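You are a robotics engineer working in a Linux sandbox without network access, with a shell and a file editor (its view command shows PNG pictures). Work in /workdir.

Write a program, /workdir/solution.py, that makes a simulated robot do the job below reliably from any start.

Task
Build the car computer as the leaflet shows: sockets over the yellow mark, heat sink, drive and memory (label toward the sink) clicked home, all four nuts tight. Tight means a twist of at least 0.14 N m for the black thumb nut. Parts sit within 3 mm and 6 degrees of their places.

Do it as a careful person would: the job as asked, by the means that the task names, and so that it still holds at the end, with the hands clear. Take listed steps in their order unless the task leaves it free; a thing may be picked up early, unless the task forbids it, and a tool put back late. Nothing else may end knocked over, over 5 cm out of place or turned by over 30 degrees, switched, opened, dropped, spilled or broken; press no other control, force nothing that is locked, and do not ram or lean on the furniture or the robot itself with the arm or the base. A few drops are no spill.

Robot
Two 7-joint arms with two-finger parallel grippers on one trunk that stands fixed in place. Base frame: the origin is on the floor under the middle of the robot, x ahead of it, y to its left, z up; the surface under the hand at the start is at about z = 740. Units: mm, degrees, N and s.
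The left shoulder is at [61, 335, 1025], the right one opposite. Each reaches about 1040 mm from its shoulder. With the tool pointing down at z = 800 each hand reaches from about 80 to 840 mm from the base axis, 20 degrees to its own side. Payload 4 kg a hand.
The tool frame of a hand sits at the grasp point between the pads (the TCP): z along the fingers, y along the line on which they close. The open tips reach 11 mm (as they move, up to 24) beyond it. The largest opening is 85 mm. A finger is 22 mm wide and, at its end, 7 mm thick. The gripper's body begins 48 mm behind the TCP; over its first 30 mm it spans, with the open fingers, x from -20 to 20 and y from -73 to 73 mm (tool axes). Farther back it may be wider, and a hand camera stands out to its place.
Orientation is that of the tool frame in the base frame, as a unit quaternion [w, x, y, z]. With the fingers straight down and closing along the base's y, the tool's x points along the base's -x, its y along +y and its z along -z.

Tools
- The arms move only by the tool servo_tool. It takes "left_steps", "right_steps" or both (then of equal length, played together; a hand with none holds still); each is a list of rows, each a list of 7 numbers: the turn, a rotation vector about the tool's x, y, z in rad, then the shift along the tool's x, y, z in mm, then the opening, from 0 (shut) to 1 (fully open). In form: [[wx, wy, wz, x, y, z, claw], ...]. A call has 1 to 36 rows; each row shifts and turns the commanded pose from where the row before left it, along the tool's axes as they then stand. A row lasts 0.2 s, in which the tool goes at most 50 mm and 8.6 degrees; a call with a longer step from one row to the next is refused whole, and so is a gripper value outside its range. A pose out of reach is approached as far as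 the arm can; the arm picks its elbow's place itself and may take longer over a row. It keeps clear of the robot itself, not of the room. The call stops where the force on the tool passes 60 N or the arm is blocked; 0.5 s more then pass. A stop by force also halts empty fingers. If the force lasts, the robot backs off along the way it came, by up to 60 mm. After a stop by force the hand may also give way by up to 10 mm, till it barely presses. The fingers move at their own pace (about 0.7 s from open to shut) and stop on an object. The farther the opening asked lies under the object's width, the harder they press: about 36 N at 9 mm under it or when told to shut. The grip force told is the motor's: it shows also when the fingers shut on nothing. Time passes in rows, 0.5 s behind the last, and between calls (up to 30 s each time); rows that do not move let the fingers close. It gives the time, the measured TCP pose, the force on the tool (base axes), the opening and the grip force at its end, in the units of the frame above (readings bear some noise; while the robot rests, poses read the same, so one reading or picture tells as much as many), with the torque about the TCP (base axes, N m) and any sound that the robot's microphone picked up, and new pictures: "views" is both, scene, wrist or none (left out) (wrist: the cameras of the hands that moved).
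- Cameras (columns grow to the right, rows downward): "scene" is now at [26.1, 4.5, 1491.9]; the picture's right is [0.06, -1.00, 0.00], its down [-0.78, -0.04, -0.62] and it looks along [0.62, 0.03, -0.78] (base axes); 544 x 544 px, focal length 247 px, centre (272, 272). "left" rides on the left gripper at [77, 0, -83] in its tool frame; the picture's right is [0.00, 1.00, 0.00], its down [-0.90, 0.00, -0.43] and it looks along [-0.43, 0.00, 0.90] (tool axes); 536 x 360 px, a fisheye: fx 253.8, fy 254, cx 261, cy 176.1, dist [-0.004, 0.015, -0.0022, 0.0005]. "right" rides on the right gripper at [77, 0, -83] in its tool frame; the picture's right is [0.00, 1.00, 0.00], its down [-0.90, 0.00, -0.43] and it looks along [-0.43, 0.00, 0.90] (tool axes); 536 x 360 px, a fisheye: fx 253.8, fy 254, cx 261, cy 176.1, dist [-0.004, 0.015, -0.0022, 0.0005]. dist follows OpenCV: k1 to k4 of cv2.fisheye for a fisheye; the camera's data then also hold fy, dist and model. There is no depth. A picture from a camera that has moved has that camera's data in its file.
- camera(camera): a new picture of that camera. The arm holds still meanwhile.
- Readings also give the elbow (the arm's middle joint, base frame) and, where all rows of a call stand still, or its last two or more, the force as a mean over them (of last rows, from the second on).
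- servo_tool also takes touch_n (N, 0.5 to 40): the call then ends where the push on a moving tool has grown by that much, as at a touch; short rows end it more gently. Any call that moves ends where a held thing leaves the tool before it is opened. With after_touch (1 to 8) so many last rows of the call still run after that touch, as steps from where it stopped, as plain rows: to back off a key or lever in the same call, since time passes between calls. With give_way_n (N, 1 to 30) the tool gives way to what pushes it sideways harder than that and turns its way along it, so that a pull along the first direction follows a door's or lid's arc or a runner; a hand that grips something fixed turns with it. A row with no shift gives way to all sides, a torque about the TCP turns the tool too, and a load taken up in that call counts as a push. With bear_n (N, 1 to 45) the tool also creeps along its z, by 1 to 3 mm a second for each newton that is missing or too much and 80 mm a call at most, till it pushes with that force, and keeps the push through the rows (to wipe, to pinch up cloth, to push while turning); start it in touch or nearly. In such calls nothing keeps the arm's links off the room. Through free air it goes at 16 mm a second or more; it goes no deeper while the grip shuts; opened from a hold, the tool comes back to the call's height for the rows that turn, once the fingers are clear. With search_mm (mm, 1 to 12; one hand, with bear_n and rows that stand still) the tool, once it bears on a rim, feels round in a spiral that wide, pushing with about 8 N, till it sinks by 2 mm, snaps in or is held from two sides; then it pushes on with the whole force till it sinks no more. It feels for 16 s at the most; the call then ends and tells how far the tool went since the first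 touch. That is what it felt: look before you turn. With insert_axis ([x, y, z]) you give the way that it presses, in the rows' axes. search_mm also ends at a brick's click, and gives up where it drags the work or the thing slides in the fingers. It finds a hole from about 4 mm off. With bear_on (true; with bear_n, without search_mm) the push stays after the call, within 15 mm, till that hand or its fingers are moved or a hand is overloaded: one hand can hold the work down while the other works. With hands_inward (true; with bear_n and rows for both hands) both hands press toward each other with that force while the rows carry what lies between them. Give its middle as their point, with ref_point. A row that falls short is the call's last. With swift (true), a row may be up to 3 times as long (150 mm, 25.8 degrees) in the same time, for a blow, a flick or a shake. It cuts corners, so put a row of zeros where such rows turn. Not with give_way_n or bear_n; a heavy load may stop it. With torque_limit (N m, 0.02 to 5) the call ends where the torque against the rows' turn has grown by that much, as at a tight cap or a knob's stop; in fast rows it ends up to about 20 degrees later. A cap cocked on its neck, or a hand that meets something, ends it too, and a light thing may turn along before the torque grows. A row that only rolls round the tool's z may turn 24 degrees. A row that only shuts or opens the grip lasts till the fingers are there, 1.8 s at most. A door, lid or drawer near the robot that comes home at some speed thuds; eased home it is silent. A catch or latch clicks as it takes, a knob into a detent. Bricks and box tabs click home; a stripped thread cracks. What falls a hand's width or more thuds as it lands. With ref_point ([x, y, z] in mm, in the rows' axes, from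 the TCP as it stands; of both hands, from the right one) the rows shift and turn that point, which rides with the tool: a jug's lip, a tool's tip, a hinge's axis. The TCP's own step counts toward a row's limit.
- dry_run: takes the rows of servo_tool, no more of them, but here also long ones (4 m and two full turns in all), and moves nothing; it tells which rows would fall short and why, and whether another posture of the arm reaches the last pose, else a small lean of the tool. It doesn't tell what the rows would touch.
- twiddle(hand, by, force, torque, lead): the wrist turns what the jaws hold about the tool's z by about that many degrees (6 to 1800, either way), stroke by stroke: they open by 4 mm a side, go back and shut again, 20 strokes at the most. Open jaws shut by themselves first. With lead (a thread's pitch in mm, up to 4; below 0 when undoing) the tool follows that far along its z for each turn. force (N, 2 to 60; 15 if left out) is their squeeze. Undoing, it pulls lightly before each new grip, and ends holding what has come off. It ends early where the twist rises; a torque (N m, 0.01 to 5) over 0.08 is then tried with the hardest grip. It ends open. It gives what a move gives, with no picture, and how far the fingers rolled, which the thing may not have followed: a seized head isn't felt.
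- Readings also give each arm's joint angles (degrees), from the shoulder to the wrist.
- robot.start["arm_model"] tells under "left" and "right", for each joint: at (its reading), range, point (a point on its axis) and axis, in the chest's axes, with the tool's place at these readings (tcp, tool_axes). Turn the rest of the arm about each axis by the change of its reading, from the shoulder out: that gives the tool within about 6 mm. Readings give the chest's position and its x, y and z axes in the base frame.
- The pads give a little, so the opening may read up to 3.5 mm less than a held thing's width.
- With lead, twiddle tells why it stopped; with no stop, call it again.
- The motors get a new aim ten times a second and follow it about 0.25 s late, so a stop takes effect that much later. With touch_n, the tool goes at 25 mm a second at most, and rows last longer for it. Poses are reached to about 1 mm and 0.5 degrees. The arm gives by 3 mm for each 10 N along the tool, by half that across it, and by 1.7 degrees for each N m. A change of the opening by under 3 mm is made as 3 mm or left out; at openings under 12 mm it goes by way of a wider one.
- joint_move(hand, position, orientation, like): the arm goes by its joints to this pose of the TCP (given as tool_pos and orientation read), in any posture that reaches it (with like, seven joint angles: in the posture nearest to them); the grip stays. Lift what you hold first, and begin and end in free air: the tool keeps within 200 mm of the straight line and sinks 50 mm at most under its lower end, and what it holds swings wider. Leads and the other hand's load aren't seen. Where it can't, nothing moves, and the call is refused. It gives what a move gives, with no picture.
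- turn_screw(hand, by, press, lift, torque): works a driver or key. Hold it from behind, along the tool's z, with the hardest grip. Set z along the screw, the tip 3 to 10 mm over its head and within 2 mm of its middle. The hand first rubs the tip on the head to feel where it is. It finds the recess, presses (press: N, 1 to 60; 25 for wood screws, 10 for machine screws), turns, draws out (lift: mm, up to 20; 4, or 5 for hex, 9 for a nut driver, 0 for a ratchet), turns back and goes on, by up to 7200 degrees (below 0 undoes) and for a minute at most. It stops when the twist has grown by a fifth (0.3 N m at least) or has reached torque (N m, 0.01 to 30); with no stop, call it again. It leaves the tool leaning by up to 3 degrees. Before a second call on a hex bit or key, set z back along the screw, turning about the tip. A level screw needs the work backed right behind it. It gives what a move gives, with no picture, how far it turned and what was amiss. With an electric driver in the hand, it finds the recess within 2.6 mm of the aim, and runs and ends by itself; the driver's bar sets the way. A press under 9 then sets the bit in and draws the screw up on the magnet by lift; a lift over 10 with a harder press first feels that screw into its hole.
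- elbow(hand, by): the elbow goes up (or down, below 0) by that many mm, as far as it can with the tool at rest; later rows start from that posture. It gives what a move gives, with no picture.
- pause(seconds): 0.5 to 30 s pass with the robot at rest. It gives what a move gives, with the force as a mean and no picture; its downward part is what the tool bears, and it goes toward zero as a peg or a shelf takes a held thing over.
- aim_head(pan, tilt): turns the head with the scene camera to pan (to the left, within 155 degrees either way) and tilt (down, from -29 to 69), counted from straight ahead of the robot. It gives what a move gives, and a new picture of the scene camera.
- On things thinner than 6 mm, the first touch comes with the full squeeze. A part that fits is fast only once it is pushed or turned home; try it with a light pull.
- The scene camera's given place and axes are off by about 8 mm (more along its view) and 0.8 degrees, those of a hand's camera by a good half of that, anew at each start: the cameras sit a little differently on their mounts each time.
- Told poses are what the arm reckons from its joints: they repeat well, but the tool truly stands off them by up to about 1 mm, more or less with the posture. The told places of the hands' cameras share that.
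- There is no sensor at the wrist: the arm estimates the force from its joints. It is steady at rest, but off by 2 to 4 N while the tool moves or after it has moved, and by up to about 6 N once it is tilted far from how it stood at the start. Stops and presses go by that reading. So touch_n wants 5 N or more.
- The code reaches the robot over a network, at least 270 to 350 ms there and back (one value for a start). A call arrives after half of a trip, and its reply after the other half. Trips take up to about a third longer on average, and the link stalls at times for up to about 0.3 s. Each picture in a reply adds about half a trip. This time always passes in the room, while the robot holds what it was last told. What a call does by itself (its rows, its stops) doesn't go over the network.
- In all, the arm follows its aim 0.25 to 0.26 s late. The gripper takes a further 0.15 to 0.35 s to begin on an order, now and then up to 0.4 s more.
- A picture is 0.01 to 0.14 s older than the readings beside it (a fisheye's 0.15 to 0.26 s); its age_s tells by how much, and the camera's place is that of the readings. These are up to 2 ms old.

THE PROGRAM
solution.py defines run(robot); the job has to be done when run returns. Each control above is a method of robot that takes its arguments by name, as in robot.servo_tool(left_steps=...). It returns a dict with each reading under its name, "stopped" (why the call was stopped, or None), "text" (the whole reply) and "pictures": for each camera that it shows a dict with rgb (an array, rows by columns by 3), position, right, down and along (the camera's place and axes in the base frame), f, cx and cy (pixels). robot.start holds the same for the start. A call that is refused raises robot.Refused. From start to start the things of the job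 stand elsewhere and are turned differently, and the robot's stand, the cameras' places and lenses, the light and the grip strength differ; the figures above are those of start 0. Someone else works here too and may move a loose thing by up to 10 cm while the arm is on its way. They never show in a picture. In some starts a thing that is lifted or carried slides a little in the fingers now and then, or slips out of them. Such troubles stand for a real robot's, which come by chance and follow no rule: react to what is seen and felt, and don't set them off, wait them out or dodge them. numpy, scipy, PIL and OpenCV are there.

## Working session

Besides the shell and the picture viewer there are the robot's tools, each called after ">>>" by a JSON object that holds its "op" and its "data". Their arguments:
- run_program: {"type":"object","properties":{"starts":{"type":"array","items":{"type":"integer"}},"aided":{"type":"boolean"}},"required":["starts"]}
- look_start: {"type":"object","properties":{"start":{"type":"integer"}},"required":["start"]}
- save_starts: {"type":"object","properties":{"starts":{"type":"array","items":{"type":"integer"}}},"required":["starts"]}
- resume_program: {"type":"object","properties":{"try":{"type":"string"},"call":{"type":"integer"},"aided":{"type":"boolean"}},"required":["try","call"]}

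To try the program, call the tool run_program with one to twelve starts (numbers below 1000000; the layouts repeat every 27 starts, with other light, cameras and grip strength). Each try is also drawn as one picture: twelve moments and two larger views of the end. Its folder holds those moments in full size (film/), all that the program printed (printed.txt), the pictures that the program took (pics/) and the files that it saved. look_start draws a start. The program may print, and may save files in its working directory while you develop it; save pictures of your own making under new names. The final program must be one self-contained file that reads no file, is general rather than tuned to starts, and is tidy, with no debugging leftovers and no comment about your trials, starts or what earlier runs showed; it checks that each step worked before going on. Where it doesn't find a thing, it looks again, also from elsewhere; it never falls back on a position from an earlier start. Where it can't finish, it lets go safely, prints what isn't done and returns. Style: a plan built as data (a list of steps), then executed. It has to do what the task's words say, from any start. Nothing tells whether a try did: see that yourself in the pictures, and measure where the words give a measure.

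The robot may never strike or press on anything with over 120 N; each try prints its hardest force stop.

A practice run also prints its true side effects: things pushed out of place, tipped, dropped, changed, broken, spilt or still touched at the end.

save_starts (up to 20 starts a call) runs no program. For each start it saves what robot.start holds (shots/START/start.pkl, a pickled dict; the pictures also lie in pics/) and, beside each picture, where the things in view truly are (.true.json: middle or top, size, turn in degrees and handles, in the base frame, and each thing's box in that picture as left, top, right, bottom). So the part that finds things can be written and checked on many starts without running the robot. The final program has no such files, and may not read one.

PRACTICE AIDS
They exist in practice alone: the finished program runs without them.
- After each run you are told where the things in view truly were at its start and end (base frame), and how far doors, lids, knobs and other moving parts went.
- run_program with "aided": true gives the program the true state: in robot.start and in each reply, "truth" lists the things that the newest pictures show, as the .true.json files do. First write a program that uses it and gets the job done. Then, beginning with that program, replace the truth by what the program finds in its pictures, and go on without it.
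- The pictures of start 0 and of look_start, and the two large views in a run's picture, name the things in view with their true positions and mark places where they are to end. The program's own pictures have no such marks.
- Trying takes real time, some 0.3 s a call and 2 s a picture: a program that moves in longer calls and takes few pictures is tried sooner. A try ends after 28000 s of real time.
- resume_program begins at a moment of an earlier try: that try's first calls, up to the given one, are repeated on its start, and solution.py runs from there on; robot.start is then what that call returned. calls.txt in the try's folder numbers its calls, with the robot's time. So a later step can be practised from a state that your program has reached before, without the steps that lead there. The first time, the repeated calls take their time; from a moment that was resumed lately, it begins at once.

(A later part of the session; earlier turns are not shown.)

```bash
cd /workdir; cat src/07_bench.py src/08_planner.py
```

```text
# ---------------------------------------------------------------- the bench

KINDS = (WORK, BASE, BOARD, SINK, PLATE, DRIVE, CARD, SPACER, NUT)
SURVEY_AREA = ((230, -560), (900, 500))


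class Bench:
    """What is known to be on the table."""

    def __init__(self):
        self.things, self.cloth = [], np.zeros((0, 3))

    def loose(self, kind):
        return [thing for thing in self.things if thing.kind is kind and not thing.fitted]

    def the(self, kind):
        for thing in self.things:
            if thing.kind is kind:
                return thing
        raise Trouble(f"the {kind.name} is not to be seen")

    def others(self, *things):
        return [thing for thing in self.things if thing not in things]

    def update(self, thing, pose):
        """Notes a new pose; a fitted thing takes the whole assembly along."""
        change = pose @ inverse(thing.pose)
        for other in self.things:
            if other is thing or (thing.fitted and other.fitted):
                other.pose = change @ other.pose

    def within_field(self, places):
        """Which places lie on the table, short of the leaflet behind the work board."""
        if not self.loose(WORK):
            return np.ones(len(places), bool)
        x = apply(inverse(self.the(WORK).pose), np.c_[places, np.zeros(len(places))])[:, 0]
        return (x > -400) & (x < 160)

    def find(self, kind, votes, others, least):
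        """The things of one kind that the votes and pictures show, besides the others."""
        wanted = kind.count - sum(thing.fitted or kind.count == 1 for thing in others if thing.kind is kind)
        places = itertools.islice(votes.search(kind, 0.3, self.within_field), wanted + 2 * (kind.size < 45))
        found = [recognise(kind, guesses, votes, others) for guesses in places] if wanted else []
        kept = []
        for thing in sorted(filter(None, found), key=lambda thing: -thing.match):
            if thing.match > least and all(math.dist(thing.middle, other.middle) > 9 for other in kept):
                kept.append(thing)
        for thing in kept[:wanted * (kind is not WORK)]:
            votes.explain(thing)
        return kept[:wanted]

    def take_stock(self, shots, kinds=KINDS, known=()):
        """Forgets the loose things, but for the known ones, and finds them afresh in pictures of the whole table."""
        votes = Votes(shots, *SURVEY_AREA)
        self.things = [thing for thing in self.things if thing.fitted or thing in known]
        for thing in self.things:
            votes.explain(thing)
        for kind in kinds:
            self.things += self.find(kind, votes, self.things, 0.35 if kind is WORK else 0.55)
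        places = votes.place(np.argwhere(votes.colours["green"][::2, ::2, ::2] > 0.6) * 2)
        self.cloth = places[np.abs(places[:, 1] - self.the(WORK).pose[1, 3]) > 320]

    def refresh(self, shots, centre, radius, sought):
        """Looks over close pictures for the sought kind and the small parts; gives the sought things it saw."""
        votes, seen = Votes(shots, centre[:2] - radius - sought.size, centre[:2] + radius + sought.size), []
        kinds = [kind for kind in KINDS if kind is sought or kind in (SINK, SPACER, NUT)]
        doubted = [thing for kind in kinds for thing in self.loose(kind)
                   if np.abs(thing.middle - centre)[:2].max() < radius + sought.size]
        for thing in self.others(*doubted, self.the(WORK)):
            votes.explain(thing)
        for kind in kinds:
            old = [thing for thing in self.loose(kind) if thing in doubted or kind.count == 1]
            found = self.find(kind, votes, self.others(*old, *doubted), 0.8)
            for thing in old:
                replaced = any(kind.count == 1 or math.dist(thing.middle, new.middle) < 12 for new in found)
                if replaced or (kind is sought and math.dist(thing.middle, centre) < 12):
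                    self.things.remove(thing)
            self.things += found
            seen += found if kind is sought else []
        return seen

    def find_again(self, shots):
        """Finds the assembly by its topmost plate after it has been shifted; tells whether it did."""
        top = max((thing for thing in self.things if thing.fitted and thing.kind in (BASE, BOARD, PLATE)),
                  key=lambda thing: thing.pose[2, 3])
        votes = Votes(shots, top.middle[:2] - 220, top.middle[:2] + 220, top.pose[2, 3] - TABLE - 22)
        covers = [thing for thing in self.things if thing.fitted and thing is not top]
        for guess in next(votes.search(top.kind, 0.1), [])[:12]:
            guess = shifted(guess, (top.pose[2, 3] - guess[2, 3]) * UP)
            guess = min(guess @ top.kind.twins, key=lambda pose: gap(pose, top.pose)[1])
            moved = [(thing.kind.solids, guess @ inverse(top.pose) @ thing.pose) for thing in covers]
            pose, share = fit(top.kind.solids, guess, shots, (4, 4, 1, 0.3, 0.3, 8), (12, 8, 5, 3, 2, 1.5), moved)
            if share > 0.5:
                self.update(top, pose)
                return True
        return False

    def room(self, body, pose, things, most):
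        """How far a body at this pose keeps off the table, the cloth and the things, up to `most`."""
        points, back = apply(pose, body.points), inverse(pose)
        reach = Box(points.min(0), points.max(0))
        room = body.nearest(apply(back, self.cloth), min(most, reach.low[2] - TABLE))
        for thing in things:
            if room > 0 and reach.distance(thing.middle[None])[0] < thing.kind.size + 90:
                room = body.apart(thing.kind, back @ thing.pose, room)
        return room

    def level_spots(self, margin):
        """A grid of points that have level ground for this far (along x and y) round them."""
        work = self.the(WORK)
        grid = np.mgrid[-340:100:10, -300:301:10].reshape(2, -1).T
        beyond = (np.abs(grid) - (140, 300)) / margin
        on_board, on_table = (beyond < -0.75).all(1), beyond[:, 0] > 1.1
        spots = apply(work.pose, np.c_[grid, np.zeros(len(grid))])
        spots[:, 2] = np.where(on_board, TABLE + 12, TABLE)
        return spots[on_board | on_table]

    def free_spots(self, thing, count):
        """Places with much room round them where a thing may be set down."""
        spots = self.level_spots(thing.kind.size + 15)
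        work = self.the(WORK)
        probes = apply(inverse(work.pose), spots + 5 * UP)
        room = np.min([other.distance(spots + 5 * UP) for other in self.others(thing, work)]
                      + [solid.distance(probes) for solid in work.kind.solids[2:]], axis=0) - thing.kind.size
        merit = np.minimum(room, 50) - 0.04 * np.linalg.norm(spots - thing.middle, axis=1)
        merit = np.where(room > 15, merit - 0.06 * np.abs(spots[:, :2] - (480, 0)).sum(1), -np.inf)
        chosen = []
        while len(chosen) < count and merit.max() > -np.inf:
            chosen.append(spots[merit.argmax()])
            merit[np.linalg.norm(spots - chosen[-1], axis=1) < 70] = -np.inf
        return chosen


# ---------------------------------------------------------------- planning grasps

# Taking `thing`, whose pose or one of its twins is `start`, with a grasp and setting it down at `goal`.
Way = namedtuple("Way", "cost arm thing grasp start goal")
SLACK_OPEN, SLACK_RELEASE = 12, 9


class Planner:
    def __init__(self, bench, arms):
        self.bench, self.arms = bench, arms

    def strains(self, arm, kind, grasps, poses):
        """For each grasp and pose of a part: the tool's pose and its strain, infinite where it meets the ground."""
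        tools = poses[None] @ np.array([grasp.pose for grasp in grasps])[:, None]
        strain = arm.strain(tools)
        corners = corners_of(hand_body(grasps[0].width).solids)
        ground = np.minimum((poses[:, 2, :3] @ kind.points.T).min(1) + poses[:, 2, 3], TABLE + 12)
        g, p = np.nonzero(np.isfinite(strain))
        low = (tools[g, p, 2, :3] @ corners.T).min(1) + tools[g, p, 2, 3] < ground[p] + 0.3
        strain[g[low], p[low]] = np.inf
        return tools, strain

    def crowding(self, tool, opening, thing):
        room = self.bench.room(hand_body(opening), tool, self.bench.others(thing), 6)
        return 4 * (6 - room) if room > 0.2 else np.inf

    def best_way(self, thing, source, grasps, goals, onward=0.0):
        """The cheapest way to take the thing from source to one of the goals, each with its onward cost; or None."""
        starts, goals = source @ thing.kind.twins, np.array(goals)

        def cheapest(tools, strains, opening, limit):
            best = limit, None
            for k in np.argsort(strains):
                if strains[k] >= best[0]:
                    break
                cost = strains[k] + self.crowding(tools[k], opening, thing)
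                best = (cost, k) if cost < best[0] else best
            return best

        options, best = [], Way(np.inf, *[None] * 5)
        for arm in self.arms:
            (picks, taking), (places, setting) = (self.strains(arm, thing.kind, grasps, poses)
                                                  for poses in (starts, goals))
            setting += onward
            options += [(grasp.cost + taking[g].min() + setting[g].min(), arm, grasp,
                         (picks[g], taking[g]), (places[g], setting[g])) for g, grasp in enumerate(grasps)]
        for least, arm, grasp, pick, place in sorted(options, key=lambda option: option[0]):
            if least >= best.cost - 1:
                break
            limit = best.cost - grasp.cost
            taking, s = cheapest(*pick, grasp.width + SLACK_OPEN, limit - place[1].min())
            if s is not None:
                setting, g = cheapest(*place, grasp.width + SLACK_RELEASE, limit - taking)
                if g is not None:
                    best = Way(grasp.cost + taking + setting, arm, thing, grasp, starts[s], goals[g])
        return best if best.arm else None

    def outlook(self, kind, grasps, starts, twins, goals, onward=0.0):
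        """For each start, what it would cost to take a part from there to one of the goals, given room."""
        starts, costs = (starts[:, None] @ twins).reshape(-1, 4, 4), np.array([[grasp.cost] for grasp in grasps])
        totals = [costs + self.strains(arm, kind, grasps, starts)[1]
                  + (self.strains(arm, kind, grasps, goals)[1] + onward).min(1, keepdims=True) for arm in self.arms]
        return np.min(totals, axis=(0, 1)).reshape(-1, len(twins)).min(1)

    def direct(self, thing, source, seat):
        return self.best_way(thing, source, thing.kind.grasps, seat @ thing.kind.twins)

    def detour(self, thing, source, grasps, goals, onward, carry_on):
        """The cheapest way to a goal from which carry_on finds a further way; or None."""
        for _ in range(16):
            way = self.best_way(thing, source, grasps, goals, onward)
            if not way or carry_on(way.goal):
                return way
            onward = np.where(np.abs(goals - way.goal).max((1, 2)) < 0.6, np.inf, onward)
        return None

    def route(self, thing, seat):
        """The next move of the thing, and whether it ends at the seat: else it ends upright or on its side."""
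        kind, way = thing.kind, self.direct(thing, thing.pose, seat)
        if way:
            return way, True
        spots = self.bench.free_spots(thing, 5) if kind not in (CARD, DRIVE) else []
        if spots:
            upright, lying = (np.array([kind.resting(spin(UP, yaw) @ turn, spot) for spot in spots
                                        for yaw in range(0, 360, 30) for turn in rotations])
                              for rotations in (turns([0]), turns([90], (0, 180), ways=[0])))
            last = self.outlook(kind, kind.grasps, upright, kind.twins, seat @ kind.twins) / 2

            def set_upright(source):
                return self.detour(thing, source, [*kind.grasps, *kind.tipping], upright, last,
                                   lambda goal: self.direct(thing, goal, seat))

            way = set_upright(thing.pose)
            if not way and kind in (SPACER, NUT):
                onward = self.outlook(kind, kind.tipping, lying, spins(180), upright, last)
                way = self.detour(thing, thing.pose, kind.tipping, lying, onward, set_upright)
        if way:
            return way, False
        raise Trouble(f"no grasp leads from the {kind.name} to its place")

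    def shortfall(self, bases):
        """For each pose of the base plate, how much reach is lacking for the work on it."""
        lack = np.zeros(len(bases))
        for step in PLAN:
            if step.kind in (DRIVE, CARD, SPACER):
                above = bases[:, :3, :] @ (*step.seat[:2, 3], step.entry + 70, 1)
                tools = np.array([tool_pose(at, 0) for at in above])
                arms = [arm for arm in self.arms if step.kind is SPACER
                        or any(arm.spare(tool_pose(part.middle, 0)) > 0 for part in self.bench.loose(step.kind))]
                lack = np.maximum(lack, np.min([25 - arm.spare(tools) for arm in arms or self.arms], axis=0))
        return lack

    def sites(self):
        """The poses that suit the base plate better than its own, best first."""
        base, work = self.bench.the(BASE), self.bench.the(WORK)
        poses = np.array([base.pose, *(BASE.resting(work.pose[:3, :3], spot)
                                       for spot in self.bench.level_spots(np.array([68, 80])))])
        costs = self.shortfall(poses) ** 2 / 4 + 0.25 * np.linalg.norm(poses[:, :3, 3] - base.pose[:3, 3], axis=1)
        costs[1:] += 25 + 20 * (poses[1:, 2, 3] < TABLE + 12)
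        for thing in self.bench.others(base):
            points = thing.points[::2] if thing is not work else thing.points[work.kind.points[:, 2] > 1][::3]
            local = (points[:, :2] - poses[:, None, :2, 3]) @ poses[:, :2, :2]
            room = np.linalg.norm(np.maximum(np.abs(local) - (68, 80), 0), axis=2).min(1)
            costs[1:] += np.where(room[1:] > 6, np.maximum(20 - room[1:], 0), np.inf)
        if tilt_of(base.pose) > 1.5 or abs(heading(base.pose[:3, 0])) > 45:
            costs[0] = np.inf
        return [poses[k] for k in np.argsort(costs) if costs[k] < costs[0]]

    def low_path(self, way):
        """Tool poses that carry the base plate, level and just above all in its way, to over its goal."""
        arm, start = way.arm, way.thing.pose
        yaws = [arm.bearing(tool) + arm.roll(tool) for tool in (start @ way.grasp.pose, way.goal @ way.grasp.pose)]
        turn = yaws[1] - yaws[0] + wrap(heading(way.goal[:3, 0]) - heading(start[:3, 0]) - yaws[1] + yaws[0])
        shares = np.linspace(0, 1, 3 + int(abs(turn) / 8 + gap(start, way.goal)[0] / 15))
        for height in range(20, 110, 10):
            poses = [flat(*(start + share * (way.goal - start))[:2, 3], way.goal[2, 3] + height,
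                          heading(start[:3, 0]) + share * turn) for share in shares]
            if all(self.bench.room(BASE, raised(pose, -12), self.bench.others(way.thing), 6) > 5 for pose in poses):
                break
        return [arm.within_reach(pose @ inverse(arm.held))
                for pose in (raised(start, poses[0][2, 3] - start[2, 3]), *poses)]
```

```bash
cd /workdir; cat src/09_job.py
```

```text
# ---------------------------------------------------------------- doing the work

ROOF = TABLE + 108  # a hand or load above this height clears all that is on the bench
ELBOW_LOW = 1080
NUT_TORQUE, THREAD_PITCH = 0.25, 0.7

# Views as (yaw from the wrist's middle, pitch, roll).
CLOSE_VIEWS = ((-40, -4, 0), (40, -4, 0))
FURTHER_VIEWS = ((-105, -15, 0), (0, 12, 0), (105, -15, 0))
CALIBRATION_VIEWS = ((130, -15, 0), (70, -10, 0), (30, 0, 20), (0, 0, 0), (-30, 0, -20), (-70, -10, 0), (-130, -15, 0))


class Job:
    def __init__(self, robot):
        readings = dict(robot.start)
        self.arms = [Arm(robot, name, readings) for name in ("left", "right")]
        self.bench = Bench()
        self.planner = Planner(self.bench, self.arms)
        self.origin = None

    # ---- getting about and looking

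    def travel(self, arm, goal):
        """Goes up, over and down to the goal, with the other arm out of the way."""
        for other in self.arms:
            if other is not arm:
                self.park(other)
        self.hop(arm, goal)

    def hop(self, arm, goal):
        if arm.read("elbow")[2] < ELBOW_LOW and arm.lowest(arm.pose) > ROOF - 5:
            arm.call("elbow", hand=arm.name, by=200)
        ends = (arm.pose, goal)
        height = max(pose[2, 3] + ROOF - arm.lowest(pose) for pose in ends)
        vias = [arm.within_reach(raised(pose, height - pose[2, 3])) for pose in ends if pose[2, 3] < height - 4]
        arm.move(*vias, goal, speed=30 if arm.load else 45)

    def park(self, arm):
        place = (430, 380 * arm.side, 1000)
        if math.dist(arm.pose[:3, 3], place) > 20:
            self.hop(arm, tool_pose(place, 180))

    def nearest_arm(self, point):
        return min(self.arms, key=lambda arm: math.dist(arm.shoulder, point))

    def view(self, arm, target, angles, distance=185):
        """A picture of the target from as near as is safe, leaning out where the reach asks for it."""
        bearing = heading(target - arm.shoulder)
        if not arm.load:
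            arm.claw = 85.0
        for lean, far in itertools.product(range(0, 41, 8), range(distance, 400, 5)):
            tool = view_pose(target, far, bearing + 180 + angles[0], *angles[1:])
            tool = frame(target, spin(spin(UP, bearing)[:, 1], -lean)) @ frame(-target) @ tool
            if arm.lowest(tool) > ROOF and arm.spare(tool) > 20:
                break
        self.travel(arm, arm.within_reach(tool))
        arm.play(arm.still())
        return arm.look()

    def survey(self):
        shots = []
        for arm in self.arms:
            places = ((420, 300), (570, 300), (720, 300), (720, 80), (570, 80), (420, 80))
            shots += [self.view(arm, np.array([x, arm.side * y, TABLE]), (0, 8, 0), 280) for x, y in places]
            arm.camera.balance(shots[-len(places):])
        return shots

    def locate(self, arm, thing):
        """Looks closely where a loose thing was; gives it as it lies now, or None."""
        centre, shots = thing.middle, []
        for views, radius in ((CLOSE_VIEWS, 60), (FURTHER_VIEWS, 130)):
            shots += [self.view(arm, centre, angles) for angles in views]
            seen = self.bench.refresh(shots, centre, radius, thing.kind)
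            near = min(seen, key=lambda new: math.dist(new.middle, centre), default=None)
            if near and math.dist(near.middle, centre) < 40 and (lies_flat(near.pose) or views is FURTHER_VIEWS):
                return near
        return None

    def measure(self, thing, shots, slack, reaches=(6, 4, 2.5, 1.5, 1.5), least=0.4):
        """Fits a known thing anew to the pictures; tells whether it matched."""
        covers = covers_of(other for other in self.bench.others(thing) if other.kind is not WORK
                           and math.dist(other.middle, thing.middle) < 130)
        pose, share = fit(thing.kind.solids, thing.pose, shots, slack, reaches, covers)
        if share > least:
            self.bench.update(thing, pose)
        return share > least

    # ---- taking and letting go

    def pick(self, way):
        arm, thing, grasp = way.arm, way.thing, way.grasp
        thing.pose, held = way.start, inverse(grasp.pose)
        depth = tip_reach(grasp.width) - apply(held, thing.kind.points)[:, 2].min()
        arm.claw = float(grasp.width + SLACK_OPEN)
        self.travel(arm, arm.within_reach(backed(thing.pose @ grasp.pose, depth + 12)))
        slack = (0.3, 0.1, 0.1, 0.1, 0.1, 0.3) if thing.kind is CARD else (2, 2, 0.3, 0.3, 0.3, 2)
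        if not self.measure(thing, [arm.look()], slack, (6, 4, 2.5, 1.5), 0.3):
            raise Trouble(f"the {thing.kind.name} is no longer where it was seen")
        goal = thing.pose @ grasp.pose
        arm.settle(backed(goal, depth + 3))
        if arm.feel(goal, 4, 11) > 2.5:
            raise Trouble(f"the fingers were held up on the way down to the {thing.kind.name}")
        if not -4 < arm.grip(0) - grasp.width < 3:
            raise Trouble(f"the fingers did not close on the {thing.kind.name} as they should")
        arm.held = arm.gripped = frame(-(inverse(goal) @ arm.pose)[:3, 3] * (1, 0, 1)) @ held
        arm.load, self.origin = thing, thing.pose
        arm.move(raised(arm.aim, 14), speed=4)

    def check_hold(self, way, shot):
        """Measures how the part sits in the fingers."""
        arm, kind = way.arm, way.thing.kind
        if kind is CARD:
            return
        pivot = shot.tool @ inverse(way.grasp.pose) @ way.grasp.pinch
        guess = shot.tool @ arm.gripped
        pose, share = fit(kind.solids, guess, [shot], (1, 0.2, 0.7, 0.4, 1, 0.6), (4, 2.5, 1.5, 1.5), pivot=pivot)
        if share < 0.6:
            slid, better = fit_widely(kind.solids, guess, [shot], (4, 0.3, 4, 0.7, 8, 1), pivot=pivot, good=0.75)
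            if better > max(share + 0.2, 0.5):
                pose, share, arm.gripped = slid, better, inverse(shot.tool) @ slid
        if share > 0.35:
            arm.held, arm.load.pose = inverse(shot.tool) @ pose, pose

    def release(self, arm):
        """Opens the fingers a little and draws them clear."""
        thing, arm.load = arm.load, None
        depth = tip_reach(arm.opening) - apply(arm.held, thing.kind.points)[:, 2].min()
        arm.grip(arm.opening + SLACK_RELEASE)
        arm.move(arm.within_reach(backed(arm.pose, depth + 8)), speed=10)

    def set_down(self, arm, pose):
        """Lowers the load from just above this pose till it stands, and lets go."""
        goal = pose @ inverse(arm.held)
        arm.settle(raised(goal, 9))
        arm.feel(raised(goal, -1), 2)
        self.release(arm)

    def put_down(self, way):
        arm = way.arm
        self.travel(arm, raised(way.goal @ inverse(arm.held), 20))
        self.check_hold(way, arm.look())
        self.set_down(arm, way.goal)

    def recover(self):
        """Leaves both hands empty and clear of the work: what is held goes back where it was taken."""
        for arm in self.arms:
            thing = arm.load
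            if thing and arm.opening < thing.kind.least_width:
                arm.load = None
                thing.pose = thing.kind.resting(np.eye(3), (*thing.middle[:2], TABLE))
            elif thing:
                try:
                    self.hop(arm, raised(self.origin @ inverse(arm.held), 20))
                    self.set_down(arm, self.origin)
                except Trouble:
                    arm.load = None
            if arm.lowest(arm.pose) < ROOF - 5:
                arm.grip(max(arm.claw, arm.opening + SLACK_RELEASE * (arm.claw < 1)))
                arm.play(arm.rows([arm.within_reach(backed(arm.pose, 40))], 10, 8))

    def seat(self, step):
        return self.bench.the(step.on).pose @ step.seat

    def choose(self, step):
        """The loose part that is easiest to bring to the seat, and the arm for it."""
        if not self.bench.loose(step.kind):
            self.bench.take_stock(self.survey())
        things = self.bench.loose(step.kind)
        if not things:
            raise Trouble(f"no loose {step.kind.name} is to be seen")
        ways = [way for thing in things for way in [self.planner.direct(thing, thing.pose, self.seat(step))] if way]
        if ways:
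            way = min(ways, key=lambda way: way.cost - 20 * way.thing.match)
            return way.arm, way.thing
        thing = max(things, key=lambda thing: thing.pose[2, 2] + thing.match)
        return self.nearest_arm(thing.middle), thing

    def fetch(self, step):
        """Takes a part in the grasp that its seat needs, after setting it upright or nearer if need be."""
        for _ in range(8):
            thing = self.locate(*self.choose(step))
            if thing:
                way, final = self.planner.route(thing, self.seat(step))
                self.pick(way)
                if final:
                    return way
                self.put_down(way)
        raise Trouble(f"the {step.kind.name} could not be taken")

    # ---- fitting

    def find_assembly(self, arm, step):
        """Measures the thing that the step's part goes on; looks round for it if it has gone."""
        thing, shots = self.bench.the(step.on), []
        for views in (CLOSE_VIEWS, FURTHER_VIEWS):
            shots += [self.view(arm, thing.middle, angles, 200) for angles in views]
            if self.measure(thing, shots, (4, 4, 0.5, 0.3, 0.3, 4), (9, 6, 4, 2.5, 1.5, 1.5)):
                return shots
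        if not self.bench.find_again(shots):
            raise Trouble("the assembly is not to be seen")
        return shots

    def bring(self, way, step):
        """Carries the part to just above its entry; gives the tool's pose for when it is home."""
        arm, twin = way.arm, inverse(self.seat(step)) @ way.goal

        def home():
            return self.seat(step) @ twin @ inverse(arm.held)

        for _ in range(3):
            self.travel(arm, arm.within_reach(raised(home(), max(ROOF - arm.lowest(home()), step.entry + 6))))
            shot = arm.look()
            self.check_hold(way, shot)
            if self.measure(self.bench.the(step.on), [shot], (2, 2, 0.3, 0.15, 0.15, 1.5), least=0.3):
                break
            self.find_assembly(arm, step)
        arm.move(raised(home(), step.entry + 6), speed=12)
        shot = arm.look()
        self.check_hold(way, shot)
        self.measure(self.bench.the(step.on), [shot], (0.7, 0.7, 0.2, 0.1, 0.1, 0.5), (3, 2, 1.5), 0.3)
        arm.settle(raised(home(), step.entry + 3))
        return home()

    def enter(self, way, step, depth):
        """Brings the part and lowers it this far into its entry, feeling round for it if need be."""
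        arm = way.arm
        for _ in range(2):
            home = self.bring(way, step)
            arm.clicked = False
            arm.feel(raised(home, max(step.entry - 7, -2)), 1.5)
            for search in ({}, {"search_mm": 3}):
                if arm.pose[2, 3] - home[2, 3] > step.entry - depth and not arm.clicked:
                    arm.press(10, **search)
            if arm.pose[2, 3] - home[2, 3] < step.entry - depth or arm.clicked:
                return home
            way = way._replace(goal=home @ arm.held)
        raise Trouble(f"the {step.kind.name} would not go in")

    def inspect(self, way, step):
        """Checks in new pictures that the part sits where it belongs, and counts it to the assembly."""
        thing = way.thing
        shots = self.find_assembly(way.arm, step)
        for views in ((), FURTHER_VIEWS):
            shots += [self.view(way.arm, thing.middle, angles) for angles in views]
            seat = min(self.seat(step) @ thing.kind.twins, key=lambda pose: gap(pose, way.goal)[1])
            thing.pose = seat
            seen = self.measure(thing, shots, (0.7, 0.7, 1, 1, 1, 1), (4, 2.5, 1.5, 1.5), 0.35)
            distance, angle = math.dist(thing.middle, apply(seat, thing.kind.middle)), gap(thing.pose, seat)[1]
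            if seen and distance < 2.8 and angle < 5.5:
                thing.pose = thing.pose @ inverse(seat) @ self.seat(step)
                thing.fitted = True
                return
        raise Trouble(f"the {thing.kind.name} does not sit in its place")

    def slide_on(self, step):
        """Lowers a part over the studs."""
        way = self.fetch(step)
        arm, home = way.arm, self.enter(way, step, 3.5)
        arm.feel(raised(arm.aim, home[2, 3] - 0.5 - arm.aim[2, 3]), 4)
        for search in ({}, {"search_mm": 2}):
            if arm.pose[2, 3] - home[2, 3] > 4:
                arm.press(8, **search)
        if arm.pose[2, 3] - home[2, 3] > 4 and step.kind is not SPACER:
            raise Trouble(f"the {step.kind.name} sticks on the studs")
        self.release(arm)
        self.inspect(way, step)

    def click_in(self, step):
        """Pushes a part home till it clicks."""
        way = self.fetch(step)
        arm = way.arm
        self.enter(way, step, 1.2 if step.entry > 4 else -1.5)
        for force in (20, 28, 36, 45):
            if not arm.clicked:
                arm.press(force)
        self.release(arm)
        if not arm.clicked:
            self.push_home(arm, way.thing)
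        self.inspect(way, step)

    def push_home(self, arm, thing):
        """Presses on top of a part with shut fingers till it clicks."""
        arm.grip(0)
        top = np.r_[thing.middle[:2], thing.points[:, 2].max() + tip_reach(0)]
        tool = frame(top, swing(arm.pose[:3, 2], -UP) @ arm.pose[:3, :3])
        arm.settle(raised(tool, 8))
        arm.feel(raised(tool, -8), 2)
        for force in (30, 38, 45, 45):
            if not arm.clicked:
                arm.press(force)
        arm.move(raised(tool, 15), speed=5)
        if not arm.clicked:
            raise Trouble(f"the {thing.kind.name} did not click")

    def screw_on(self, step):
        """Sets a nut on its stud and turns it down till it is tight."""
        way = self.fetch(step)
        arm = way.arm
        home = self.enter(way, step, 2)
        arm.press(5)
        arm.load, rolled, stud = None, 0.0, self.seat(step)[:3, 3]
        arm.grip(arm.opening + SLACK_RELEASE)
        start = arm.pose[2, 3]
        for _ in range(8):
            height = max(start - THREAD_PITCH * rolled / 360, home[2, 3])
            arm.settle(frame((*stud[:2], height), swing(arm.pose[:3, 2], -UP) @ arm.pose[:3, :3]))
            reply = arm.call("twiddle", hand=arm.name, by=900, lead=THREAD_PITCH, torque=NUT_TORQUE)
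            arm.claw = arm.opening
            if arm.opening < NUT.least_width:
                way.thing.pose = raised(way.thing.pose, TABLE - stud[2])
                raise Trouble("the nut came off its stud")
            turned = float(re.search(r"fingers rolled: (-?[\d.]+)", reply["text"]).group(1))
            rolled += turned
            if "torque" in (reply["stopped"] or "") and turned < 45:
                break
        else:
            raise Trouble("the nut does not get tight")
        arm.move(raised(arm.pose, 25), speed=10)
        self.inspect(way, step)

    # ---- getting ready

    def look_round(self, step):
        """Finds the base plate, learns from it how the cameras sit, then finds all the rest."""
        shots = self.survey()
        self.bench.take_stock(shots, (WORK, BASE))
        base = self.bench.the(BASE)
        for arm in reversed(self.arms):
            views = [self.view(arm, base.middle, angles, 210) for angles in CALIBRATION_VIEWS]
            (base.pose,), share = calibrate([(BASE.solids, base.pose)], views)
            if share < 0.55:
                arm.camera.remount(np.zeros(6))
                raise Trouble(f"the {arm.name} camera's pictures of the base plate do not agree")
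        self.bench.take_stock(shots, known=[base])

    def lay_base(self, step):
        """Moves the base plate, if need be, to where it lies flat, faces the robot and is within reach."""
        for _ in range(4):
            base = self.bench.the(BASE)
            ways = (self.planner.best_way(base, base.pose, BASE.grasps, [site]) for site in self.planner.sites())
            way = next(filter(None, itertools.islice(ways, 25)), None)
            if way is None:
                break
            try:
                self.pick(way)
                way.arm.move(*self.planner.low_path(way), speed=10, turn=4)
                self.set_down(way.arm, way.goal)
            finally:
                self.recover()
                self.locate(way.arm, base) or self.bench.take_stock(self.survey())
        if tilt_of(self.bench.the(BASE).pose) > 2:
            raise Trouble("the base plate does not lie flat")
        self.bench.the(BASE).fitted = True


# `on`: what the part goes on; `seat`: its pose there; `entry`: how far above that it starts to go in.
Step = namedtuple("Step", "name action kind on seat entry", defaults=(None,) * 4)
PLAN = [
    Step("finding the parts", Job.look_round),
    Step("base plate", Job.lay_base),
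    Step("main board", Job.slide_on, BOARD, BASE, frame((0, 0, 11.6)), 58),
    Step("heat sink", Job.click_in, SINK, BOARD, frame((0, 16, 3)), 3),
    Step("drive", Job.click_in, DRIVE, BOARD, frame((0, -33, 2)), 7),
    Step("memory", Job.click_in, CARD, BOARD, frame((40, 0, 1)), 6.5),
    *[Step(f"spacer {k}", Job.slide_on, SPACER, BASE, frame((x, y, 11.6)), 56.4) for k, (x, y) in enumerate(STUDS, 1)],
    Step("top plate", Job.slide_on, PLATE, BASE, frame((0, 0, 59.6)), 11.4),
    *[Step(f"nut {k}", Job.screw_on, NUT, PLATE, frame((x, y, 0)), 8.4) for k, (x, y) in enumerate(STUDS, 1)],
]
ATTEMPTS = 5


def carry_out(job, step):
    """Does one step, trying again after trouble; tells whether it got done."""
    for _ in range(ATTEMPTS):
        try:
            step.action(job, step)
            return True
        except Trouble as trouble:
            print(f"{step.name}: {trouble}")
            with contextlib.suppress(Trouble):
                job.recover()
    return False


def run(robot):
    job = Job(robot)
    undone = list(itertools.dropwhile(lambda step: carry_out(job, step), PLAN))
    for arm in job.arms:
        with contextlib.suppress(Trouble):
            job.park(arm)
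    print("Not done: " + ", ".join(step.name for step in undone) if undone else "The computer is built.")
```

```bash
cd /workdir; cat dev/hooks.py dev/mk.sh dev/sum.sh dev/sub.py dev/env.py dev/plan_off.py dev/short.py; ls runs; nproc; free -g
```

```text
# ======== development hooks (not part of the program) ========
import pickle, time, traceback, json
np.set_printoptions(suppress=True, linewidth=200, precision=1)
_D = dict(n=0, shot=0, job=None, truth={}, events=[])
_NAMES={'work board':'grey work board','base plate':'computer base plate','main board':'main board','top plate':'top plate with fan','heat sink':'blue heat sink','memory card':'blue memory card','flash drive':'red flash drive','spacer':'brass spacer','thumb nut':'black thumb nut'}
def _t():
    return _D['job'].arms[0].readings.get('t', 0) if _D['job'] else 0
import builtins
_file = open('log.txt', 'w')
def _log(*a):
    builtins.print(f"[{_D['n']}|{_t():.0f}]", *a, flush=True, file=_file)
def print(*a):
    _log('!!', *a); builtins.print(*[str(x)[-300:] for x in a])
def _p(pose):
    return f"({pose[0,3]:.1f},{pose[1,3]:.1f},{pose[2,3]:.1f} y{heading(pose[:3,0]):.1f} t{tilt_of(pose):.1f})"
def _vs(th):
    T = _D['truth'].get(_NAMES[th.kind.name])
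    if not T: return ''
    cs = corners_of(th.kind.solids); c = apply(th.pose, (cs.min(0)+cs.max(0))/2)
    t = min(T, key=lambda t: np.linalg.norm(t['centre'][:2]-c[:2])); d = c-t['centre']
    return f" vs[{d[0]:.0f},{d[1]:.0f},{d[2]:.0f} y{t['yaw']} T{t['tilt']}]"
def _th(th):
    return f"{th.kind.name}{_p(th.pose)} m{th.match:.2f}{_vs(th)}"
def _wrap(owner, name, after=None, before=None):
    old = getattr(owner, name) if not isinstance(owner, dict) else owner[name]
    def new(*a, **k):
        c = time.process_time()
        if before: before(*a, **k)
        r = old(*a, **k)
        if after: after(r, time.process_time()-c, *a, **k)
        return r
    if isinstance(owner, dict): owner[name] = new
    else: setattr(owner, name, new)
def _init(r, c, job, robot):
    _D['job'] = job; _truth(robot.start)
def _truth(reply):
    if reply.get('truth'):
        by = {}
        for t in reply['truth']:
            if 'centre' in t: by.setdefault(t['name'], []).append(t)
        _D['truth'].update(by)
_wrap(Job, '__init__', _init)
def _call(r, c, arm, control, **k):
    _D['n'] += 1; _truth(r)
    if control == 'camera':
        pic = dict(r['pictures'][arm.name]); _D['pic'] = pic
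        return
    opts = {a: b for a, b in k.items() if a not in ('views', 'hand', 'insert_axis') and not a.endswith('_steps')}
    heard = [l for l in r['text'].splitlines() if l.startswith(('heard', 'fingers rolled', 'sank', 'search'))]
    rows = len(k.get(arm.name+'_steps', ()))
    st = (r['stopped'] or '').replace('the force on the tool changed by as much as was asked', 'TOUCH')[:110]
    lean = angle_between(-UP, arm.pose[:3, 2])
    if opts or st or heard or arm.load or arm.read('elbow')[2] < 1150 or arm.lowest(arm.pose) < ROOF-1 or _D.get('all'):
        _log(f"  {arm.name[0]} {control[:5]} {rows}", *(f"{a}={b}" for a, b in opts.items()), arm.pose[:3, 3], f"r{arm.roll(arm.pose):.0f} l{lean:.0f} e{arm.read('elbow')[2]:.0f} F", arm.read('ft_force'), f"w{arm.opening:.1f}", st, *heard)
    if 'search_mm' in k or (st and 'TOUCH' not in st and control != 'twiddle'): _log('     TEXT', arm.read('joint angles'), [l for l in r['text'].splitlines() if not l.startswith(('left_', 'right_', 'chest', 'head', 't:', 'stopped'))])
_wrap(Arm, 'call', _call)
def _look(shot, c, arm):
    pic = _D['pic']; shot.number = _D['shot']; _D['shot'] += 1
    pic['rgb'] = cv2.imencode('.png', np.asarray(pic['rgb'], np.uint8))[1]
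    B = _D['job'].bench
    pickle.dump(dict(pic=pic, hand=arm.name, mount=arm.camera.mount, grey=arm.camera.grey, opening=arm.opening, call=_D['n'], t=_t(), truth=_D['truth'],
                     things=[(t.kind.name, t.pose, t.fitted, t.match) for t in B.things], cloth=B.cloth, load=arm.load and arm.load.kind.name, held=arm.held), open(f"shot{shot.number:03d}.pkl", 'wb'))
_wrap(Arm, 'look', _look)
def _nums(shots): return ','.join(str(getattr(s, 'number', '?')) for s in shots)
_last = {}
_wrap(globals(), 'fit', lambda r, c, *a, **k: _last.update(fit=r))
def _measure(r, c, job, thing, shots, *a, **k):
    old = _last['old']; pose, share = _last['fit']
    _log(f" measure #{_nums(shots)} {thing.kind.name} {r} share {share:.2f} moved", pose[:3, 3]-old[:3, 3], f"{gap(old, pose)[1]:.1f}deg ->", _p(pose), _vs(thing))
_wrap(Job, 'measure', _measure, lambda job, thing, *a, **k: _last.update(old=thing.pose.copy()))
def _hold(r, c, job, way, shot):
    d = inverse(_last['held']) @ way.arm.held; e = way.grasp.pose @ way.arm.held
    _log(f" hold #{shot.number} share {_last['fit'][1]:.2f} change", d[:3, 3], rotation_vector(d[:3, :3]), 'total', e[:3, 3], rotation_vector(e[:3, :3]), _vs(way.thing))
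_wrap(Job, 'check_hold', _hold, lambda job, way, shot: _last.update(held=way.arm.held.copy()))
def _stock(r, c, bench, shots, *a, **k):
    _log(f"stock #{shots[0].number}-{shots[-1].number} cpu {c:.0f} cloth {len(bench.cloth)}")
    for t in bench.things: _log('      ', _th(t))
_wrap(Bench, 'take_stock', _stock)
_wrap(Bench, 'refresh', lambda r, c, b, shots, *a: _log(f" refresh #{_nums(shots)} cpu {c:.1f}", *map(_th, r), '| loose', {k.name[:2]: len(b.loose(k)) for k in (SINK, SPACER, NUT)}))
_wrap(Bench, 'find_again', lambda r, c, b, shots: _log(f" find_again #{_nums(shots)}", r, _th(b.the(BASE))))
_wrap(globals(), 'calibrate', lambda r, c, things, shots: _log(f"calibrate #{_nums(shots)} share {r[1]:.2f} cpu {c:.0f}", np.array2string(shots[0].camera.mount, precision=2), _p(r[0][0])))
def _way(way):
    ln = [angle_between(-UP, (p@way.grasp.pose)[:3, 2]) for p in (way.start, way.goal)]
    return f"{way.arm.name} {way.thing.kind.name} cost {way.cost:.0f} {_p(way.start)} -> {_p(way.goal)} lean {ln[0]:.0f},{ln[1]:.0f} grasp {way.grasp.pose[:3,3]}"
_wrap(Planner, 'route', lambda r, c, *a: _log(f" route final={r[1]} cpu {c:.1f}"))
_wrap(Job, 'pick', None, lambda job, way: _log(' PICK', _way(way)))
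_wrap(Job, 'bring', lambda r, c, job, way, step: _log(' home', r[:3, 3]))
_wrap(Job, 'recover', None, lambda job: _log(' recover'))
_wrap(globals(), 'carry_out', lambda r, c, job, step: _log(f"=== {step.name} {'done' if r else 'FAILED'} cpu {c:.0f}"), lambda job, step: _log('=== begin', step.name))
_run = run
def _dog(*a):
    raise RuntimeError('watchdog')
def run(robot):
    import signal
    try:
        signal.signal(signal.SIGVTALRM, _dog); signal.setitimer(signal.ITIMER_VIRTUAL, 900)
        signal.signal(signal.SIGALRM, _dog); signal.setitimer(signal.ITIMER_REAL, 4500)
    except Exception as e:
        print('no watchdog', e)
    try:
        _run(robot)
    except Exception:
        print(traceback.format_exc())
    import resource
    _log('END cpu', round(time.process_time()), 'MB', resource.getrusage(0).ru_maxrss//1024)
#!/bin/bash
# usage: mk.sh experiment.py
cat /workdir/src/*.py $1 > /workdir/solution.py; python3 -m py_compile /workdir/solution.py; date
#!/bin/bash
# summary of a run's logs
for d in /workdir/runs/$1*; do echo "## $(basename $d)"; grep -E '!!|FAILED|END|find_again| False |elbow|left the tool|blocked|force on' $d/log.txt | cut -c1-${2:-170}; done
def sub(f,a,b):
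    import glob
    p=glob.glob('/workdir/src/'+f+'*')[0] if not f.startswith('/') else f
    s=open(p).read(); assert s.count(a)==1,(f,s.count(a),a); open(p,'w').write(s.replace(a,b))
def between(f,a,b,new):
    import glob
    p=glob.glob('/workdir/src/'+f+'*')[0]; s=open(p).read(); i=s.index(a); j=s.index(b,i+1) if b else len(s); open(p,'w').write(s[:i]+new+s[j:])
import glob,pickle,sys,os
_ns=globals()
for _f in sorted(glob.glob('/workdir/src/*.py')):
    exec(compile(open(_f).read(),_f,'exec'),_ns)
def draw(shot,items,scale=3,crop=None,reach=1.5,flip=False):
    im=cv2.resize(np.clip(shot.image,0,255).astype(np.uint8)[:,:,::-1],None,fx=scale,fy=scale,interpolation=cv2.INTER_CUBIC)
    allp=[]
    for solids,pose in items:
        eye=shot.pose[:3,3]
        pts=np.concatenate([p[0] for s in solids if s.tint for p in s.outline(apply(inverse(pose),eye))])
        w=apply(pose,pts); k=~hidden(solids,pose,eye,w,-.15); w=w[k]; vis=shot.sees(w)
        for p,v in zip(shot.project(w),vis):
            q=(p+.5)*scale-.5; allp.append(q)
            if abs(q).max()<1e4: cv2.circle(im,(int(round(q[0]*16)),int(round(q[1]*16))),14,(0,255,255) if v else (255,0,255),-1,cv2.LINE_AA,4)
    if crop:
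        allp=np.array(allp); c=(allp.min(0)+allp.max(0))/2
        im=cv2.getRectSubPix(im,(crop[0],crop[1]),(float(c[0]),float(c[1])))
    return im
def grid(ims,n):
    ims=list(ims)
    while len(ims)%n: ims.append(np.zeros_like(ims[0]))
    return np.vstack([np.hstack(ims[i:i+n]) for i in range(0,len(ims),n)])
def load(run,pat='*'):
    out=[]; cams={'left':Camera(),'right':Camera()}
    for f in sorted(glob.glob(f'/workdir/runs/{run}/shot{pat}.pkl')):
        d=pickle.load(open(f,'rb')); c=cams[d['hand']]; c.remount(d['mount'])
        if 'grey' in d: c.grey=d['grey']
        s=Shot(d['pic'],c,d['opening']); s.log=d; out.append(s)
    return out
def show(s,scale=3,crop=(400,400),raw=False):
    items=[(globals()[n],p) for n,p in s.log['items']]
    if not items: return cv2.resize(np.clip(s.image,0,255).astype(np.uint8)[:,88:448,::-1],crop,interpolation=cv2.INTER_CUBIC)
    return draw(s,items,scale,crop)
def loadcal(r):
    M=pickle.load(open('/workdir/dev/mounts.pkl','rb'))[r]; S=load(r)
    for h in ('left','right'):
        C=[s for s in S if s.log['hand']==h and s.log['tag']=='survey']; C[0].camera.remount(M[h]); C[0].camera.balance(C)
    return S,pickle.load(open(f'/workdir/runs/{r}/truth.pkl','rb')),M
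RUNS=[os.path.basename(d) for d in sorted(glob.glob('/workdir/runs/01[12]_start*'))]
def crop(s,p,sc=3,sz=(300,300)):
    q=s.project(np.array([p],float))[0]
    im=cv2.resize(np.clip(s.image,0,255).astype(np.uint8)[:,:,::-1],None,fx=sc,fy=sc,interpolation=cv2.INTER_CUBIC)
    return cv2.getRectSubPix(im,sz,(float(q[0]*sc),float(q[1]*sc)))
np.set_printoptions(suppress=True,linewidth=200)
import time
NAMES={'work board':'grey work board','base plate':'computer base plate','main board':'main board','top plate':'top plate with fan','heat sink':'blue heat sink','memory card':'blue memory card','flash drive':'red flash drive','spacer':'brass spacer','thumb nut':'black thumb nut'}
def versus(th,T):
    c=apply(th.pose,(corners_of(th.kind.solids).min(0)+corners_of(th.kind.solids).max(0))/2); tt=[t for t in T if t['name']==NAMES[th.kind.name]]
    t=min(tt,key=lambda t:np.linalg.norm(t['centre'][:2]-c[:2])) if tt else None
    if t is None or np.linalg.norm(t['centre'][:2]-c[:2])>15: return f"{th.match:.2f}({c[0]:.0f},{c[1]:.0f})"
    d=c-t['centre']; o=f"{th.match:.2f}[{d[0]:.0f},{d[1]:.0f},{d[2]:.0f}"
    if t['tilt'] or tilt_of(th.pose)>2: o+=f" T{tilt_of(th.pose):.0f}/{t['tilt']}"
    per={'heat sink':90,'top plate':180,'flash drive':180}.get(th.kind.name,360)
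    if th.kind.name not in('spacer','thumb nut'):
        e=(heading(th.pose[:3,0])-t['yaw']-90+per/2)%per-per/2
        if abs(e)>1.5: o+=f" y{e:.0f}"
    return o+']'
KN={k.name:k for k in KINDS}
def shots(run,ns,cams=None):
    out=[]; cams=cams or {'left':Camera(),'right':Camera()}
    for n in ns:
        d=pickle.load(open(f'/workdir/runs/{run}/shot{n:03d}.pkl','rb')); c=cams[d['hand']]; c.remount(d['mount']); c.grey=d['grey']
        pic=dict(d['pic']); pic['rgb']=cv2.imdecode(pic['rgb'],1)
        s=Shot(pic,c,d['opening']); s.log=d; s.number=n; out.append(s)
    return out
def bench_of(s):
    B=Bench(); B.cloth=s.log['cloth']
    for k,p,f,m in s.log['things']:
        t=Thing(KN[k],p,m); t.fitted=f; B.things.append(t)
    return B
def raw(s,sc=1): return cv2.resize(np.clip(s.image,0,255).astype(np.uint8)[:,:,::-1],None,fx=sc,fy=sc,interpolation=cv2.INTER_CUBIC)
exec(open('/workdir/dev/env.py').read())
import json
class Fake:
    class Refused(Exception): pass
def scene(n):
    r=Fake(); r.start=pickle.load(open(f'/workdir/shots/{n}/start.pkl','rb')); job=Job(r); B=job.bench
    T={}
    for f in glob.glob(f'/workdir/shots/{n}/pics/*.true.json'):
        for t in json.load(open(f))['things']: T[(t['name'],tuple(t.get('centre',())))]=t
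    for t in T.values():
        K=[k for k in KINDS if NAMES[k.name]==t['name']]
        if not K: continue
        K=K[0]; z=t['foot_top_z'][0]; c=t['centre']; tl=t['tilt']; R=spin(UP,t['yaw']+90)
        if tl in(90,180): R=R@spin((0,1,0),tl); z=740 if z<746 else 752
        elif tl:
            w=[u for u in T.values() if u['name']=='main board'][0]['centre']; wx,wy=w[0]-64,w[1]-200
            out=(-1,0,0) if abs(c[0]-(wx-140))<abs(abs(c[1]-wy)-300) else (0,np.sign(c[1]-wy),0)
            R=spin(np.cross(UP,out),tl)@R; z=740
        if K is WORK: continue
        th=Thing(K,K.resting(R,np.array([c[0],c[1],z])),1.2); B.things.append(th)
    b=B.the(BOARD).pose; B.things.append(Thing(WORK,b@frame((-64,-200,752-b[2,3]))))
    return job
if __name__=='__main__':
  for n in map(int,sys.argv[1:]) if sys.argv[1:] else range(27):
    job=scene(n); B=job.bench; P=job.planner; t0=time.time(); base=B.the(BASE); o=[f"{n}: base {base.middle[:2].round()} y{heading(base.pose[:3,0]):.0f} lack {P.shortfall(base.pose[None])[0]:.0f}"]
    way=next(filter(None,(P.best_way(base,base.pose,BASE.grasps,[s]) for s in itertools.islice(P.sites(),25))),None)
    if way:
        way.arm.held=inverse(way.grasp.pose); path=P.low_path(way); o.append(f"-> {way.goal[:3,3].round()} {way.arm.name[0]}{way.cost:.0f} h{(path[1]@way.arm.held)[2,3]-way.goal[2,3]:.0f} lack {P.shortfall(way.goal[None])[0]:.0f}"); base.pose=way.goal
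    base.fitted=True
    for st in PLAN[2:]:
        seat=job.seat(st); s=st.name[:2]+':'
        try:
          for i in range(5):
            arm,th=job.choose(st); way,fin=P.route(th,seat); th.pose=way.goal
            ln=[angle_between(-UP,(p@way.grasp.pose)[:3,2]) for p in (way.start,way.goal)]
            s+=f"{way.arm.name[0].upper()}{way.cost:.0f}"+(f"({ln[0]:.0f},{ln[1]:.0f})" if max(ln)>3 else '')
            if fin: th.pose=seat; th.fitted=True; break
            s+='>'
        except Trouble as e: s+='FAIL'; th.pose=seat; th.fitted=True
        o.append(s)
    print(*o,f'{time.time()-t0:.0f}s',flush=True)
PLAN = PLAN[:-3]
002_start1
004_start3
005_start1
006_start3
007_start3
008_start7
009_start7
010_start7
011_start1
011_start2
011_start20
011_start3
011_start4
011_start8
012_start1
012_start3
012_start7
013_start7
014_start1
014_start15
014_start20
014_start23
014_start3
014_start4
014_start5
014_start7
014_start8
015_start4
2
               total        used        free      shared  buff/cache   available
Mem:               3           0           3           0           0           3
Swap:              0           0           0
```

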